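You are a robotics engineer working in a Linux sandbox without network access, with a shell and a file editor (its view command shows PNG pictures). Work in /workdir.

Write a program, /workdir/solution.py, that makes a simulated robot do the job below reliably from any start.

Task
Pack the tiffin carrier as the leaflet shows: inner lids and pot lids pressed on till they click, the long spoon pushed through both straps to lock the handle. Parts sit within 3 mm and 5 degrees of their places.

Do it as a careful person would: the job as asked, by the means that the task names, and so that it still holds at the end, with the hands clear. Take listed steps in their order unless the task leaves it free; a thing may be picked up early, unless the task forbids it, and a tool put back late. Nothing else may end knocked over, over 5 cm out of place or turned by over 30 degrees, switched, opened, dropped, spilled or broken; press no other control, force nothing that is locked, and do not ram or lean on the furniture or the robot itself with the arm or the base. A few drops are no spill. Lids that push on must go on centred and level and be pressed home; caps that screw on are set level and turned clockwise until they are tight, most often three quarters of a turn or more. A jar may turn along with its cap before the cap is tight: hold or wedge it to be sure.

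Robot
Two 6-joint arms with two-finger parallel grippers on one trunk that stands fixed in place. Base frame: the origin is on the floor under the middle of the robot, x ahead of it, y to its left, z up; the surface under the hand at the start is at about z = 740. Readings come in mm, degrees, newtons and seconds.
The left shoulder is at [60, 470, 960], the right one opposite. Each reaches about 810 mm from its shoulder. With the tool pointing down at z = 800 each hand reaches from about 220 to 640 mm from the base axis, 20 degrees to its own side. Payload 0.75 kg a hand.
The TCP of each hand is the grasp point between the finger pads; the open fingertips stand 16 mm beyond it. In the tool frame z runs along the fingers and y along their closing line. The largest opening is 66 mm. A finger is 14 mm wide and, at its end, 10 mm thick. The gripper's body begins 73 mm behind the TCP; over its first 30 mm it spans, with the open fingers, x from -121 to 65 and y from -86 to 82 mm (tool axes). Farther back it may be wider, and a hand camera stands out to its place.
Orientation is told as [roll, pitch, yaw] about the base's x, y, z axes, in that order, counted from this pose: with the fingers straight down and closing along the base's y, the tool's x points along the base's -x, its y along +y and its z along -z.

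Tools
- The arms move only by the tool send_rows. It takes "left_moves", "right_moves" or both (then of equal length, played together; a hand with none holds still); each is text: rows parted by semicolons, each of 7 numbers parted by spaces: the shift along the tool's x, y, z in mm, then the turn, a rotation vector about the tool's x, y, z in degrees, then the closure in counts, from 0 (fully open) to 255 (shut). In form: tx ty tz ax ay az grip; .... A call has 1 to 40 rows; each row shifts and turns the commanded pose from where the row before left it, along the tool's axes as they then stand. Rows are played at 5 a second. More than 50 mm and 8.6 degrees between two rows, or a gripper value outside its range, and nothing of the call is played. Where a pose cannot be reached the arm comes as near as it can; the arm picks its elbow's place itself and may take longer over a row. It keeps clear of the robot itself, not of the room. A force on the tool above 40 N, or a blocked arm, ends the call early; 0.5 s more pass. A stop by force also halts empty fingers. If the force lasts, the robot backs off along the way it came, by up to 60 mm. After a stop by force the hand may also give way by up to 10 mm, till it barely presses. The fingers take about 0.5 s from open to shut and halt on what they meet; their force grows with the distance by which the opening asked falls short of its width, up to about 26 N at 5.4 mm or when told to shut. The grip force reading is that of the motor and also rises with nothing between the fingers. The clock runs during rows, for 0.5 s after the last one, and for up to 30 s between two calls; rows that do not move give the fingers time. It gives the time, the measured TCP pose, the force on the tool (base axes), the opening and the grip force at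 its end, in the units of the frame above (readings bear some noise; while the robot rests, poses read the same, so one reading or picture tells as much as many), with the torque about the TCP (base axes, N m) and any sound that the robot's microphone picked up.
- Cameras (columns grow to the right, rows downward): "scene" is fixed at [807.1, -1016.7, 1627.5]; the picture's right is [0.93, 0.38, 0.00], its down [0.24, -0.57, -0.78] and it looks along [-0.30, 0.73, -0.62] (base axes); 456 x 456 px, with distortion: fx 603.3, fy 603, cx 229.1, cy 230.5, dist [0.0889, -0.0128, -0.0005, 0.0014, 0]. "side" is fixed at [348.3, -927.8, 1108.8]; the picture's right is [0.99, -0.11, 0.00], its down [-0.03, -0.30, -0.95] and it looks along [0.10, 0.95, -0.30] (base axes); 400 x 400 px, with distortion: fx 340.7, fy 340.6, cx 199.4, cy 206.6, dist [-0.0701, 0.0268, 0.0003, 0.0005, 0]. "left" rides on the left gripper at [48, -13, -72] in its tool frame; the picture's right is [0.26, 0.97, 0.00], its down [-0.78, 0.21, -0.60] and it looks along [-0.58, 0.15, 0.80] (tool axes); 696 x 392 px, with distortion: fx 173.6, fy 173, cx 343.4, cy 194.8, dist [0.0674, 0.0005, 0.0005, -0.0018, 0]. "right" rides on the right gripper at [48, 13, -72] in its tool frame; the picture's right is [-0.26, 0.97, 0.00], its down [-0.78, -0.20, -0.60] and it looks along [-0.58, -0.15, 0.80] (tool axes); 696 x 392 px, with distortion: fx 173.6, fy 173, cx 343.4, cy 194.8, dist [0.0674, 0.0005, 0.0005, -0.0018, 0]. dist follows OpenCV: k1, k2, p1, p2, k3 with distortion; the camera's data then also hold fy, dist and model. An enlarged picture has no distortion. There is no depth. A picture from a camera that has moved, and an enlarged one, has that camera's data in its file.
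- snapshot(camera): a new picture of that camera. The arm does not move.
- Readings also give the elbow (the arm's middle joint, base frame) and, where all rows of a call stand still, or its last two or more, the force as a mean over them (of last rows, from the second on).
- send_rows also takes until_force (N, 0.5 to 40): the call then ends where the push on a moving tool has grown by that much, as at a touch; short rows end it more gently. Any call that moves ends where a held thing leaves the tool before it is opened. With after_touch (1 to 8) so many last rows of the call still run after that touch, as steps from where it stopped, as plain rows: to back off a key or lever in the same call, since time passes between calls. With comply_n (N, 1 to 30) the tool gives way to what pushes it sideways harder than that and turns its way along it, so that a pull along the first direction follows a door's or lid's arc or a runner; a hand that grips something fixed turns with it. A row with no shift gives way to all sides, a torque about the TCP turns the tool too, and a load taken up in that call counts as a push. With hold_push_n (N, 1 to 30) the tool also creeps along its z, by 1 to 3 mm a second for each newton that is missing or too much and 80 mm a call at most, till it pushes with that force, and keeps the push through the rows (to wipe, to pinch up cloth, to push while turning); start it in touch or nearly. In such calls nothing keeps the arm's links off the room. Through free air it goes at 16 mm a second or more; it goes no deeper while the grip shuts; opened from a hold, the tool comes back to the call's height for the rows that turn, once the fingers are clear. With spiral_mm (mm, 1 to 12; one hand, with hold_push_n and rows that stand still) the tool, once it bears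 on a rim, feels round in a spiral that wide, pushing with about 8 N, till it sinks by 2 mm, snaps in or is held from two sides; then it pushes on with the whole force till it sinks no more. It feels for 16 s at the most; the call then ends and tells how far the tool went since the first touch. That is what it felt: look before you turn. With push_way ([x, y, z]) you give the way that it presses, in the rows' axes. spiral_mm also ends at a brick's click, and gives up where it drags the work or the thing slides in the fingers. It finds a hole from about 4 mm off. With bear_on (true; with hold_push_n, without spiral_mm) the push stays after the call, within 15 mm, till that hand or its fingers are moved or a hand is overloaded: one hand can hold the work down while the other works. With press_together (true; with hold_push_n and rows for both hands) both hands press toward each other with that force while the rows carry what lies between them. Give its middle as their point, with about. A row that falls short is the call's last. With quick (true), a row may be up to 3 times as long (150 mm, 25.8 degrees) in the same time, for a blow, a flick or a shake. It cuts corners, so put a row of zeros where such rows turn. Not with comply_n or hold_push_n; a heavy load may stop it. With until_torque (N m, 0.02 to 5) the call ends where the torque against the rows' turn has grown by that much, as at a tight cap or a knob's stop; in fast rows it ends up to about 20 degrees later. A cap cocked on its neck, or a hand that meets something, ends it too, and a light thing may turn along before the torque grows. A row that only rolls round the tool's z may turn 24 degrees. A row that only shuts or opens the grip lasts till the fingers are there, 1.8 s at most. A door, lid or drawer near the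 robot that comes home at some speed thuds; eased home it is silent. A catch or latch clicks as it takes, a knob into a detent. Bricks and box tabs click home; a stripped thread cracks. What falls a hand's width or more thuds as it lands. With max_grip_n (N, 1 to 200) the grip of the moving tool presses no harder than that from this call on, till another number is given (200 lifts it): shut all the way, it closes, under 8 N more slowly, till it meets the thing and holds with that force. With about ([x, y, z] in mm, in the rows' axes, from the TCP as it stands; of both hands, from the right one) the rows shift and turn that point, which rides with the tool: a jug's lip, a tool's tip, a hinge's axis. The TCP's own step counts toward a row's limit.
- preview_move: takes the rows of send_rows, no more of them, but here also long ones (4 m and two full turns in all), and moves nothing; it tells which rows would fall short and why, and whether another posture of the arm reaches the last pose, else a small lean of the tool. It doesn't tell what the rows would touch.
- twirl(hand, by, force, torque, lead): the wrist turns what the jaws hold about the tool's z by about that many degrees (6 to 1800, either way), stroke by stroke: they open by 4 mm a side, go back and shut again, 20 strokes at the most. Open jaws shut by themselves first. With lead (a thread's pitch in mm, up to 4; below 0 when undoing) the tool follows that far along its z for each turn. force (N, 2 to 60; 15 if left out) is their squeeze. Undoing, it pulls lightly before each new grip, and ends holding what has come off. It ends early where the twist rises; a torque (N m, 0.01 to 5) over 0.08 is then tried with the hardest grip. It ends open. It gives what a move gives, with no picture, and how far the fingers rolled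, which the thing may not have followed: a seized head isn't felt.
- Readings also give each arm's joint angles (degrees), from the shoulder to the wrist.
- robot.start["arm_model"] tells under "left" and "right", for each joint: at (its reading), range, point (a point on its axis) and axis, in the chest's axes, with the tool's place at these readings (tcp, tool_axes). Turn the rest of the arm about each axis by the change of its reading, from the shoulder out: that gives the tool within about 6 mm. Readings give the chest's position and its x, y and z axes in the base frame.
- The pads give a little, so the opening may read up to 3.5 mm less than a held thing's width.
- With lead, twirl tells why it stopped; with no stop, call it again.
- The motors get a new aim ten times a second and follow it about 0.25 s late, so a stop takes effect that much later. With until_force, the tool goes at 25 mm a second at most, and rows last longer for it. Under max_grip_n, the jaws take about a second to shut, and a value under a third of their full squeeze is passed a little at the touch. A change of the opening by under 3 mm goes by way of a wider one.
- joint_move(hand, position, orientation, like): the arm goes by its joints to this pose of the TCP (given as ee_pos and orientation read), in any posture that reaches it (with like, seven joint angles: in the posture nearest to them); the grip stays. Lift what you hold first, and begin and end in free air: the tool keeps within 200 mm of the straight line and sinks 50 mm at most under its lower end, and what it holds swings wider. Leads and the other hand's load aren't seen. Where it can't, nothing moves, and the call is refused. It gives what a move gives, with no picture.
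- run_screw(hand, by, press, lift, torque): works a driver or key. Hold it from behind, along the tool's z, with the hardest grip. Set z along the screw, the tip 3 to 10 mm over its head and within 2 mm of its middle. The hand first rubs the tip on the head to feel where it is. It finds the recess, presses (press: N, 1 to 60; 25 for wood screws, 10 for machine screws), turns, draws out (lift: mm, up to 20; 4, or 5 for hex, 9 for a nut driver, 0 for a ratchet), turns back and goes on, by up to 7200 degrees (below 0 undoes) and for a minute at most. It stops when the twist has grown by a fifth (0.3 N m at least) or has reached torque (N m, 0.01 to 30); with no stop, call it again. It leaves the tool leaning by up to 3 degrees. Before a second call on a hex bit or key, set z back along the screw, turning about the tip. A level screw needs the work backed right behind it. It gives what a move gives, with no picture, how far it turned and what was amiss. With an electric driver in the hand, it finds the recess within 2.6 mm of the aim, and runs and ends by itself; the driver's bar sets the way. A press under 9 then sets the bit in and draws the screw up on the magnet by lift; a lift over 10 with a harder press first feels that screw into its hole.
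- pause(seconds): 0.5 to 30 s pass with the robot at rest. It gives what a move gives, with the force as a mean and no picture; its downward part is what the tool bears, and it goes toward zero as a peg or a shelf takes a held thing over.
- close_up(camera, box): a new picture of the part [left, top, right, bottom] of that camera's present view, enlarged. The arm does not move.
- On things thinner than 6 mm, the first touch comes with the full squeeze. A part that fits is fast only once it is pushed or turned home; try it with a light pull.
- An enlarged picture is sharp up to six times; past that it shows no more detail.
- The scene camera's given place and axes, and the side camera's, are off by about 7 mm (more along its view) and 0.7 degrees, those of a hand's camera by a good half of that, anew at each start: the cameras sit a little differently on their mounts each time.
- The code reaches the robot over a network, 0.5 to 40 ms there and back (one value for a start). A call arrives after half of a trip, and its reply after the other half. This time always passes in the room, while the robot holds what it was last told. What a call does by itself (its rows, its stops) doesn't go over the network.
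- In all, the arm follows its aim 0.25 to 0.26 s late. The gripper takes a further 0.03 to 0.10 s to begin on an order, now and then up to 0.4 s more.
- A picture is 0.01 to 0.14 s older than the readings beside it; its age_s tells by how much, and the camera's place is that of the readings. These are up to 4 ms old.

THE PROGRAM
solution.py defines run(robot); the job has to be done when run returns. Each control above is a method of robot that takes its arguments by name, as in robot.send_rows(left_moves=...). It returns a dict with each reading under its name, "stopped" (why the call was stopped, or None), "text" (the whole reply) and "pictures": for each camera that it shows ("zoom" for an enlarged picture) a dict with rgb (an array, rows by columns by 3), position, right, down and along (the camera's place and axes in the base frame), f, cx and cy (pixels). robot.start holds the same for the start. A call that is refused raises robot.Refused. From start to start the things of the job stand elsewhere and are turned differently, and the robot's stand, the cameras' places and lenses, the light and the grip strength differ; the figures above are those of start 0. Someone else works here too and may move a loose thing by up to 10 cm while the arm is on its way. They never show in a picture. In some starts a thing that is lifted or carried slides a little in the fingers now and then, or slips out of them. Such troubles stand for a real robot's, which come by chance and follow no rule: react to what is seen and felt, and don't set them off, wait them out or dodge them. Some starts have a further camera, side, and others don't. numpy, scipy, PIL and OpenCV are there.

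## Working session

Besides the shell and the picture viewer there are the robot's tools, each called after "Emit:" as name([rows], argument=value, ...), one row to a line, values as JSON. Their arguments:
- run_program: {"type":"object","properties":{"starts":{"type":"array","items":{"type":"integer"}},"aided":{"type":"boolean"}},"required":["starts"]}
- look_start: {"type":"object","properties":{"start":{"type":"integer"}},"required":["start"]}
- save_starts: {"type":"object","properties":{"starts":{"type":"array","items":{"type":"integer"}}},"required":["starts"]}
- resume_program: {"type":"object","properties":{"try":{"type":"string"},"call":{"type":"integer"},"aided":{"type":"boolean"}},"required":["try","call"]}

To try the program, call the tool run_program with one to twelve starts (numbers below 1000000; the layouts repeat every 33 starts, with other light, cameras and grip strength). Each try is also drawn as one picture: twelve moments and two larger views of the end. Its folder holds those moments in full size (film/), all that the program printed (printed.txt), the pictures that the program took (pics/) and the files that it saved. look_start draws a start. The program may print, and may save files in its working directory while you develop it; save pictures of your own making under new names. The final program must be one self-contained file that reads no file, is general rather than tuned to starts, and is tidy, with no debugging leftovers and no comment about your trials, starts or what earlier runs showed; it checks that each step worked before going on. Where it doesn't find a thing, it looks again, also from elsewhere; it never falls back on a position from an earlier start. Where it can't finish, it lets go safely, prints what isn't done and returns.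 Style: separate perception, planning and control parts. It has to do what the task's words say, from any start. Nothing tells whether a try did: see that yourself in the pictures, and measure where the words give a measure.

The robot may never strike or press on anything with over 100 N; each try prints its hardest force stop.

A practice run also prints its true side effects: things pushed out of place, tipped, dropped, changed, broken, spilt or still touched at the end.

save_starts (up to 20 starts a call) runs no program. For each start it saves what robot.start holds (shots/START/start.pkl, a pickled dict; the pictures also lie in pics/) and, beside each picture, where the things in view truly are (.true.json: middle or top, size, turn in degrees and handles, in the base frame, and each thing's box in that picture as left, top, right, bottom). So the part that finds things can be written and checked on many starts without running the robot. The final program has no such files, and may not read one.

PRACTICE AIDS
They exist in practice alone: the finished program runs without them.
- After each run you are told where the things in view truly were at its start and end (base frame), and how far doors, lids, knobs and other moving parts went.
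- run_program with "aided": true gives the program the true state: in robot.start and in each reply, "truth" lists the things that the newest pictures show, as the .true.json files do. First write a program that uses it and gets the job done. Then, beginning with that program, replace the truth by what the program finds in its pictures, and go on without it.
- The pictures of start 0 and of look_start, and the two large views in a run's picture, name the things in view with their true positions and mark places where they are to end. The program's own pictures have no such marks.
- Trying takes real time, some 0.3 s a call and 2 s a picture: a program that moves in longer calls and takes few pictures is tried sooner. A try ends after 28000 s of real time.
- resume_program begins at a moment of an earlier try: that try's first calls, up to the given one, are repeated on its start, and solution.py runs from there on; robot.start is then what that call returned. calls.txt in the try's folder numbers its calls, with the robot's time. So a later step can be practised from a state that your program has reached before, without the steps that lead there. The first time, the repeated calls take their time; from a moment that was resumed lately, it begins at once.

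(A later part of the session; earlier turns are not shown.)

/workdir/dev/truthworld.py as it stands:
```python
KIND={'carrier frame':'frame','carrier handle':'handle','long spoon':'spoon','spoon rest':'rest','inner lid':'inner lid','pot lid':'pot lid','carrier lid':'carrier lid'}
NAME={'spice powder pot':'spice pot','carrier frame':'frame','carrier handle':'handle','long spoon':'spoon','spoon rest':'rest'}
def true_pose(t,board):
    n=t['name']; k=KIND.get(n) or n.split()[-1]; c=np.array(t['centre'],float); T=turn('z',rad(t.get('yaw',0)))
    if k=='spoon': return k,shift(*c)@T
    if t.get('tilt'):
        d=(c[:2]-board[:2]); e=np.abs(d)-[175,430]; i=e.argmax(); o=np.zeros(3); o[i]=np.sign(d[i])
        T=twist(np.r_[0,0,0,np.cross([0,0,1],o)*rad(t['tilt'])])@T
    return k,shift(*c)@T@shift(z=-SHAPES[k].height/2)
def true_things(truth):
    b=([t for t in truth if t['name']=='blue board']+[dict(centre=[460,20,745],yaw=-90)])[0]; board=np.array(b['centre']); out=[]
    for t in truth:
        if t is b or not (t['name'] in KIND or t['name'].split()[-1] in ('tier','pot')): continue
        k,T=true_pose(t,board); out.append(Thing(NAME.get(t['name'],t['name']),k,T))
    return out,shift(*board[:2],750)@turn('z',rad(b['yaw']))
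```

```bash
cd /workdir; wc -l src/*; cat dev/build.sh; ls runs | tail
```

```text
   205 src/a_geometry.py
   309 src/b_things.py
   313 src/c_perception.py
   405 src/d_finding.py
   415 src/e_planning.py
   150 src/f_control.py
   501 src/g_job.py
  2298 total
#!/bin/bash
cd /workdir; cat src/[a-g]_*.py > solution.py
if [ "$1" = dev ]; then head -2 dev/truthworld.py >> solution.py; cat dev/logger.py $2 >> solution.py; fi
python3 -c "exec(open('solution.py').read())"
023_start16
023_start18
023_start3
023_start4
024_start10
024_start3
025_start0
025_start10
025_start16
025_start4
```

```bash
cd /workdir; cat src/g_job*
```

```text
# ======================================================================================
# Control: the job
# ======================================================================================

# The right hand's x, y, z, heading, tilt and lean (degrees); the left hand mirrors them.
PARKED = (300, -370, 1150, 65, 48, 0)
LOOKOUTS = [(300, -400, 1060, 0, 10, 0), (430, -430, 1060, 75, 20, 0), (520, -330, 1060, 60, 10, -15),
            (420, -170, 1060, 70, 25, 0), (330, -150, 1060, 0, 25, 0), (400, -200, 1060, -60, 0, 0),
            (500, -380, 1060, -40, 0, 20), (270, -330, 1080, 20, 0, -15)]
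WIDE_OPEN = 66.0
ATTEMPTS = 9
# Where to try again, in the frame's axes, when a thing doesn't go in.
NUDGES = np.array([(0, 0), (0, 0), (1.5, 0.8), (-1.5, -0.8), (-0.8, 1.5), (0.8, -1.5)])


def lookout(side, x, y, z, heading, tilt, lean):
    mirror = 1 if side == "right" else -1
    return shift(x, mirror * y, z) @ tool(*rad([mirror * heading, tilt, mirror * lean]))


class Hold:
    """A thing in a hand; `inside` is its pose in the tool's axes."""

    def __init__(self, arm, thing, grasp):
        self.arm, self.thing, self.grasp = arm, thing, grasp
        self.inside, self.taken_from = inv(arm.pose) @ thing.pose, thing.pose

    @property
    def firm(self):
        return max(0.8, self.grasp.width - 5) < self.arm.width < self.grasp.width + 3.5

    @property
    def pose(self):
        return self.arm.pose @ self.inside

    def cloud(self):
        return apply(self.pose, self.thing.shape.cloud)

    def check(self):
        if not self.firm:
            raise Mishap(f"the {self.thing.name} is not in the fingers")

    def see(self, table, views, watches=(), degrees=2.0):
        """Brings the pose in the hand up to date; returns the thing's target."""
        hand, spread = views[-1].tool(), [1.5, 1.5, 1.5, degrees, degrees, degrees]
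        self.thing.pose, pivot = hand @ self.inside, inv(self.inside)[:3, 3]
        if watches:
            target = table.see_all_round(views, watches, self.thing, spread, pivot)
        else:
            target = table.see(views, self.thing, spread, pivot)
        self.inside = inv(hand) @ self.thing.pose
        return target

    def aim(self, seat, planned):
        """The tool's pose that has the thing on a seat, turned as in a planned pose of the tool."""
        turned = planned @ self.inside
        if self.thing.shape.turns:
            goal = min(seat @ self.thing.shape.symmetries(), key=lambda T: separation(T, turned)[1])
        else:
            goal = at(levelled(turned, seat), seat[:3, 3])
        return goal @ inv(self.inside)


class Job:
    def __init__(self, robot):
        self.link = Link(robot)
        self.arms = {side: Arm(self.link, side) for side in SHOULDER}
        self.steps, self.tried = leaflet(), []
        self.table = self.scene = self.hold = None
        self.way_out = {side: [] for side in SHOULDER}

    @property
    def step(self):
        return self.steps[0]

    @property
    def seat(self):
        return seat_of(self.step, self.table.things)

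    @property
    def vessel(self):
        return called(self.table.things, self.step.closes)

    # ---- getting about ----

    def room(self):
        return Room([thing for thing in self.table.things if not (self.hold and thing is self.hold.thing)], self.table.board)

    def leave(self, arm):
        """Takes a hand back along the way by which it came close to something."""
        poses, self.way_out[arm.side] = self.way_out[arm.side], []
        if poses:
            arm.move(*poses, speed=12)

    def travel(self, arm, goal):
        self.leave(arm)
        load = (self.hold.thing.shape, self.hold.inside) if self.hold and self.hold.arm is arm else None
        poses = Router(self.room(), arm.side, arm.pose, goal, max(arm.width, 0), load).route()
        if poses is None:
            raise NoWay(f"there is no clear way for the {arm.side} hand")
        arm.move(*poses, speed=24 if load else 34)

    def park(self, arm):
        """Takes a hand out of the way, to where it watches the carrier."""
        parked = lookout(arm.side, *PARKED)
        self.leave(arm)
        if separation(arm.pose, parked)[0] > 30:
            self.travel(arm, parked)

    def take_hand(self, side):
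        for arm in self.arms.values():
            if arm.side != side:
                self.park(arm)
        return self.arms[side]

    # ---- looking round ----

    def look_round(self, variant):
        """Pictures from high above the table; each variant takes them from other places."""
        views, aside = [], np.array([(0, 0, 0, 0, 0, 0), (-25, 40, 0, 20, 0, 0), (15, -35, 0, -20, 5, 0)][variant])
        aside[2] = 40 * (self.step.kind in ("handle", "spoon"))
        for side in self.arms:
            arm, pictures, mounts = self.take_hand(side), [], []
            self.park(arm)
            arm.grip(WIDE_OPEN)
            for place in LOOKOUTS:
                arm.move(lookout(side, *(place + aside)))
                pictures.append(arm.snap())
                mounts.append(untwist(inv(self.link.tool(side) @ arm.model.told_mount) @ camera_pose(pictures[-1])))
            if self.table is None:
                arm.model.told_mount = arm.model.told_mount @ twist(np.median(mounts, axis=0))
            arm.move(lookout(side, *PARKED))
            views += [View(picture, arm.model, WIDE_OPEN) for picture in pictures]
        return views

    def survey(self):
        """Finds everything, looking again from elsewhere while something is missing."""
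        views, first = [], self.table is None
        for variant in range(3):
            views = views[-2 * len(LOOKOUTS):] + self.look_round(variant)
            if first:
                board = calibrate(views)
                self.table = Table(board.pose())
            missing = ["board"] if first and board.agreement < 0.55 else self.table.take_stock(views, self.step)
            if not missing:
                break
        if first and "board" not in missing:
            self.table.refine(views)
            picture = self.link.picture("scene", np.eye(4))
            self.scene = self.table.locate(Watch(picture, camera_pose(picture), views[-1], doubt=3))
        return missing

    def watch(self, view, thing):
        """The idle hand's and the scene camera's pictures of a thing at the carrier, and of the hand that took a view of it."""
        idle, = (arm for arm in self.arms.values() if arm.model is not view.model)
        straps = self.table.frame.cloud()
        points = np.r_[thing.cloud(), straps[straps[:, 2] > self.seat[2, 3] - 110]]
        picture = idle.snap(points)
        return [Watch(picture, idle.model.tool(idle.model.joints_in(picture)) @ idle.model.mount(), view),
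                Watch(self.link.picture("scene", self.scene, points), self.scene, view)]

    # ---- taking and putting down ----

    def approach(self, thing, plan):
        """Brings the open hand close to a thing and looks at it; returns the tool's pose for the grasp in the thing's axes."""
        arm, grasp, table = self.take_hand(plan.side), plan.grasp, self.table
        held_as, way = inv(thing.pose) @ plan.pick, plan.pick_way
        self.leave(arm)
        arm.grip(grasp.free_at + 3 if thing.packed else grasp.open_to)
        self.travel(arm, shift(*way[0]) @ plan.pick)
        self.way_out[arm.side] = [arm.pose]
        lean = 0.5 if lean_of(thing.pose) < rad(2) or thing.kind == "spoon" else 3.0
        views, leeway = [], thing.shape.leeway(4, 2, lean, 2)
        if thing.packed:
            if table.see_carrier([arm.look()], thing).absent:
                raise Mishap("the carrier is not where it was")
        else:
            if len(self.tried) == 1 and table.gone(arm.look(), thing.place, 150):
                raise Mishap("something has been moved")
            views.append(arm.look(thing.cloud()))
            if table.see(views, thing, leeway).absent:
                raise Mishap(f"the {thing.name} is not where it was")
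        closer = shifted((thing.pose @ held_as)[None], [*(w for w in way[1:-1] if norm(w) > 32), 30 * unit(way[-2])])[0]
        self.way_out[arm.side] = [*closer[::-1], *self.way_out[arm.side]]
        arm.move(*closer, speed=10)
        if not thing.packed and not table.see([*views, arm.look(thing.cloud())], thing, leeway).found:
            raise Mishap(f"the {thing.name} is not where it was")
        return held_as

    def pick(self, thing, plan, held_as):
        arm = self.arms[plan.side]
        arm.glide(thing.pose @ held_as, unit(plan.pick_way[-2]), (22, 14, 8, 4, 0))
        arm.grip(0)
        self.hold = Hold(arm, thing, plan.grasp)
        self.hold.check()

    def lift(self):
        """Lifts the held thing a little; if it then hangs askew, it is set back. Tells whether it is still held."""
        hold, arm = self.hold, self.hold.arm
        begun, grasped = arm.pose, hold.inside
        self.way_out[arm.side] = [shift(z=LIFT) @ begun]
        for height, speed in ((14, 4), (LIFT, 8)):
            arm.move(shift(z=height) @ begun, speed=speed)
            hold.check()
        hold.see(self.table, [arm.look(hold.cloud())], degrees=4.0)
        if lean_of(inv(grasped) @ hold.inside) > rad(11 + 4 * (len(self.tried) - 1)):
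            arm.move(begun, speed=6)
            self.release(hold.taken_from)
            return False
        self.way_out[arm.side] = []
        return True

    def carry(self, seat, ways, plan):
        """Carries the held thing to the start of a way to its seat; returns the tool's pose there and the way."""
        hold, arm = self.hold, self.hold.arm
        options = place_options(self.room(), arm.side, seat, hold.thing, inv(hold.inside), hold.grasp.free_at, ways)
        best = np.argmax(options.ratings - 0.5 * np.abs(inverse(arm.side, options.poses)[:, 5] - arm.joints[5]))
        place, way = options.poses[best], options.ways[best]
        if options.ratings[best] < UNREACHABLE / 2:
            place, way = hold.aim(seat, plan.place), plan.place_way
        self.travel(arm, shift(*way[0]) @ place)
        hold.check()
        self.way_out[arm.side] = [arm.pose]
        return place, way

    def release(self, seat=None):
        """Opens the fingers; what they held then lies level with the seat, if it has one."""
        hold, self.hold = self.hold, None
        if seat is not None:
            hold.thing.pose = settled(hold.pose, seat)
        hold.arm.grip(hold.grasp.free_at)

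    def put_down(self, spot, plan):
        hold, arm = self.hold, self.hold.arm
        place, way = self.carry(spot, [FROM_ABOVE], plan)
        hold.see(self.table, [arm.look(hold.cloud())])
        place = hold.aim(spot, place)
        arm.move(shift(z=12) @ place, speed=10)
        arm.glide(place, UP, (8, 4))
        arm.bear(place, 4)
        self.release(spot)
        self.leave(arm)

    # ---- packing ----

    def align(self, place, all_round=False):
        """Looks at the held thing and the carrier; returns the tool's pose that seats the thing."""
        hold, arm, table, vessel = self.hold, self.hold.arm, self.table, self.vessel
        hold.check()
        views = [arm.look(), arm.look(np.r_[hold.cloud(), apply(self.seat, hold.thing.shape.cloud)])]
        hold.see(table, views)
        if table.see_carrier(views, *self.loose_inside()).absent:
            raise Mishap("the carrier is not where it was")
        if all_round:
            hold.see(table, views, self.watch(views[-1], hold.thing))
        if vessel and not vessel.closed:
            table.see(views, vessel, vessel.shape.leeway(1.5, 0.3, 0.2, 0))
        return hold.aim(self.seat, place)

    def loose_inside(self):
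        """What is packed but doesn't tell where the carrier is: a pot moves with its lid."""
        return [self.vessel] if self.step.kind == "pot lid" else []

    def enter(self, place, way):
        """Brings the held thing in between the straps, till it is over its seat."""
        arm, over = self.hold.arm, way[0][2] * UP
        near = over + 35 * unit(way[0] - over)
        if self.step.kind != "handle":
            arm.move(shift(*near) @ place, speed=12)
            place = self.align(place)
            arm.move(shift(*near) @ place)
        self.way_out[arm.side] = [shift(*over) @ place, shift(*way[0]) @ place]
        arm.move(shift(*over) @ place, speed=4)
        return place

    def lower(self, place, way):
        """Lowers the held thing onto its seat; where it doesn't go in, the hand rises and tries a little aside."""
        arm = self.hold.arm
        closing = self.vessel is not None and not self.vessel.closed
        put = self.slip_on if self.step.kind == "handle" else self.press_home if closing else self.set_down
        hover = 11 + (STRAP_TOP - self.step.seat[2, 3] if self.step.kind == "handle" else 4)
        for nudge in NUDGES:
            self.way_out[arm.side] = [shift(z=way[0][2]) @ place, shift(*way[0]) @ place]
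            if arm.pose[2, 3] < place[2, 3] + hover - 4:
                arm.move(at(arm.pose, [*arm.pose[:2, 3], place[2, 3] + hover]), speed=4)
            arm.move(shift(z=hover) @ place, speed=6)
            place = self.align(place, all_round=True)
            if put(shift(*self.table.frame.pose[:3, :2] @ nudge) @ place):
                return
        raise Mishap(f"the {self.step.name} doesn't go in")

    def set_down(self, goal):
        """Sets the held thing down, again while it lands beside the goal; tells whether it got all the way down."""
        hold, arm, aim = self.hold, self.hold.arm, goal
        for again in range(4):
            if again:
                arm.move(shift(z=13) @ aim, speed=4)
            arm.glide(aim, UP, (10, 7, 4))
            arm.bear(aim, 2.5)
            miss = (hold.pose - goal @ hold.inside)[:3, 3]
            if norm(miss[:2]) < 0.9:
                break
            aim = shift(*np.clip(-0.4 * miss[:2], -1, 1)) @ aim
        hold.check()
        return miss[2] < 7

    def press_home(self, goal):
        """Presses ever harder on the held lid; tells whether it clicked. A pot that was pushed aside is set right."""
        arm, self.link.sounds = self.hold.arm, ""
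        try:
            arm.glide(goal, UP, (11, 8, 5))
            for force in (5, 9, 13, 17):
                if "snap" not in self.link.sounds:
                    arm.bear(goal, force)
        finally:
            self.vessel.closed = "snap" in self.link.sounds
        arm.bear(goal, 2)
        if self.vessel.closed and self.step.kind == "pot lid":
            goal = self.align(goal)
            if norm((arm.pose - goal)[:2, 3]) > 1.2:
                arm.move(shift(z=13) @ arm.pose, speed=4)
                self.set_down(self.align(goal))
        return self.vessel.closed

    def slip_on(self, goal):
        """Lowers the handle over the straps; tells whether it got down. While it rests on them, it is drawn lightly to and fro."""
        arm, top, along = self.hold.arm, STRAP_TOP - self.step.seat[2, 3], self.table.frame.pose[:3, 0]
        arm.glide(goal, UP, top + np.array([8, 5, 2.5]))
        for sweep in (0, 0, 1.5, 3, 1.5, 0, -1.5, -3, -4.5, -2, 0, 2, 4.5):
            arm.bear(shift(*sweep * along + (top - 6) * UP) @ goal)
            if arm.pose[2, 3] < goal[2, 3] + top - 3.5:
                break
        return arm.sink(shift(*sweep * along / 2) @ goal, top - 9) < 7

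    def thread(self, place, way):
        """Pushes the spoon through the straps, aiming anew before each hole and checking that it went through."""
        arm, back = self.hold.arm, unit(way[0])
        self.way_out[arm.side] = [shift(*way[0]) @ place]
        for strap in (STRAP_AT, -STRAP_AT):
            if (arm.pose - place)[:3, 3] @ back > strap - SPOON_HOME - SPOON_TIP - 6:
                place = self.pierce(place, back, strap)
        arm.glide(shift(z=-1) @ place, back, (2.5, 0))
        self.way_out[arm.side] = [shift(z=60) @ place]

    def pierce(self, place, back, strap):
        """Passes the spoon's tip through the hole of the strap that stands so far from the frame's middle."""
        arm, touch = self.hold.arm, strap + 1.5 - SPOON_HOME - SPOON_TIP
        for nudge in NUDGES:
            arm.move(shift(*back * (touch + 19)) @ place, speed=6)
            arm.glide(place, back, [touch + 14])
            place = self.align(place, all_round=True)
            goal = shift(*self.table.frame.pose[:3, 1:3] @ nudge) @ place
            arm.glide(goal, back, touch + np.array([11, 8, 5, 2, -4, -12]))
            pushed = self.align(place, all_round=True)
            hole = apply(inv(self.hold.pose) @ self.table.frame.pose, [strap, 0, STRAP_HOLE])
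            if hole[0] > SPOON_TIP + 7.5 and norm(hole[1:]) < 6:
                return pushed
        raise Mishap("the spoon doesn't go through the strap")

    def insert(self, plan, again):
        """Brings the held thing to its seat, or sets it there again, and lets go of it."""
        thing, way = self.hold.thing, plan.pick_way
        if again:
            place = self.hold.aim(self.seat, plan.pick)
        else:
            place, way = self.carry(self.seat, entry_ways(self.step, self.table.frame.pose), plan)
            place = self.align(place)
        if self.step.kind == "spoon":
            self.thread(place, way)
        else:
            self.lower(place if again else self.enter(place, way), way)
        thing.name, thing.packed = self.step.name, True
        self.release(self.seat)

    def sits(self, thing, arm):
        """Looks at the step's thing on the carrier; tells whether it sits as it should, the more leniently the more was tried."""
        table, vessel = self.table, self.vessel
        closed = vessel is not None and vessel.closed
        views, leeway = [arm.look(), arm.look(thing.cloud())], thing.shape.leeway(3, *((0.7, 0.3) if closed else (2, 2)), 2)
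        if table.see_carrier(views, thing, *self.loose_inside()).absent:
            raise Mishap("the carrier is not where it was")
        shown = table.see_all_round(views, self.watch(views[-1], thing), thing, leeway).found
        if closed and thing.kind == "inner lid":
            thing.pose = settled(vessel.pose, self.seat)
            return True
        if not shown:
            raise Mishap(f"the {thing.name} does not show on the carrier")
        off = inv(self.seat) @ thing.pose
        if abs(off[2, 3]) > 5 or (lean_of(off) > rad(3.5) and thing.kind != "spoon"):
            return False
        thing.pose = settled(thing.pose, self.seat)
        if closed:
            vessel.pose = settled(thing.pose, vessel.pose)
        slack = {"handle": 4.5, "spoon": 2.3}.get(thing.kind, 1.8) + 0.3 * (len(self.tried) - 1)
        return norm(off[:2, 3]) < slack and closed == (vessel is not None)

    def attempt(self):
        """Brings the step's thing one transfer nearer to its seat; tells whether it sits there."""
        step, things, board = self.step, self.table.things, self.table.board
        thing = called(things, step.name) or thing_for(step, things)
        if thing is None:
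            raise Mishap(f"the {step.name} was not found")
        transfer = (not thing.packed and clearing(things, board, self.steps)) or transfer_for(step, thing, things, board, self.tried)
        thing, plan = transfer.thing, transfer.plan
        if plan.side is None:
            raise Mishap(f"no hand can bring the {step.name} to its place")
        self.tried.append((plan.side, plan.grasp))
        arm, held_as = self.arms[plan.side], self.approach(thing, plan)
        if thing.packed and self.sits(thing, arm):
            return True
        again, thing.packed = thing.packed, False
        self.pick(thing, plan, held_as)
        if not again and not self.lift():
            return False
        if transfer.spot is not None:
            self.put_down(transfer.spot, plan)
            self.tried.pop()
            return False
        self.insert(plan, again)
        arm.move(self.way_out[arm.side].pop(0), speed=8)
        return self.sits(thing, arm)

    # ---- setbacks and the whole ----

    def set_free(self, seat):
        """Lowers the held thing straight down till it is borne, and opens the fingers."""
        hold = self.hold
        height = hold.pose[2, 3] - seat[2, 3]
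        hold.arm.sink(shift(z=-height) @ hold.arm.pose, height)
        self.release(seat)

    def put_aside(self):
        """Puts the held thing on the first safe spot to which there is a way."""
        hold = self.hold
        self.leave(hold.arm)
        hold.thing.pose = hold.pose
        planner = Planner(self.table.things, self.table.board, hold.thing)
        for transfer in planner.safe_spots(hold.arm.side, hold.grasp, hold.arm.pose, hold.taken_from[:3, 3]):
            with suppress(NoWay):
                return self.put_down(transfer.spot, transfer.plan)
        raise Mishap(f"there is no free spot for the {hold.thing.name}")

    def let_go(self):
        """Puts down what is still held, on its seat if it is there already, and takes the hands out of the way."""
        hold = self.hold
        if hold and not hold.firm:
            self.release()
        elif hold and (separation(hold.pose, self.seat)[0] < 8 or (self.vessel and self.vessel.closed)):
            hold.thing.name, hold.thing.packed = self.step.name, True
            self.set_free(self.seat)
        elif hold:
            self.put_aside()
        for arm in self.arms.values():
            self.park(arm)

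    def pack(self):
        """Does the step at hand; after a mishap it puts down what it holds and looks round anew."""
        lost, self.tried = False, []
        for _ in range(ATTEMPTS):
            try:
                if lost:
                    self.let_go()
                    self.survey()
                    lost = False
                if self.attempt():
                    return True
            except Mishap as mishap:
                print(f"{self.step.name}: {mishap}")
                lost = True
        return False

    def withdraw(self):
        """Ends with the hands empty and clear."""
        for last_resort in (False, False, True):
            try:
                if last_resort and self.hold:
                    self.set_free(self.table.board)
                return self.let_go()
            except Mishap as mishap:
                print(mishap)

    def run(self):
        for arm in self.arms.values():
            arm.move(at(arm.pose, [*arm.pose[:2, 3], 1075]), lookout(arm.side, *PARKED))
        missing = self.survey()
        if {"board", "frame"} & set(missing):
            raise Mishap("not found: " + ", ".join(missing))
        while self.steps and self.pack():
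            self.steps.pop(0)
        self.withdraw()


def run(robot):
    job = Job(robot)
    try:
        job.run()
    except Mishap as mishap:
        print(mishap)
    print("Not packed: " + ", ".join(step.name for step in job.steps) if job.steps else "The carrier is packed.")
```

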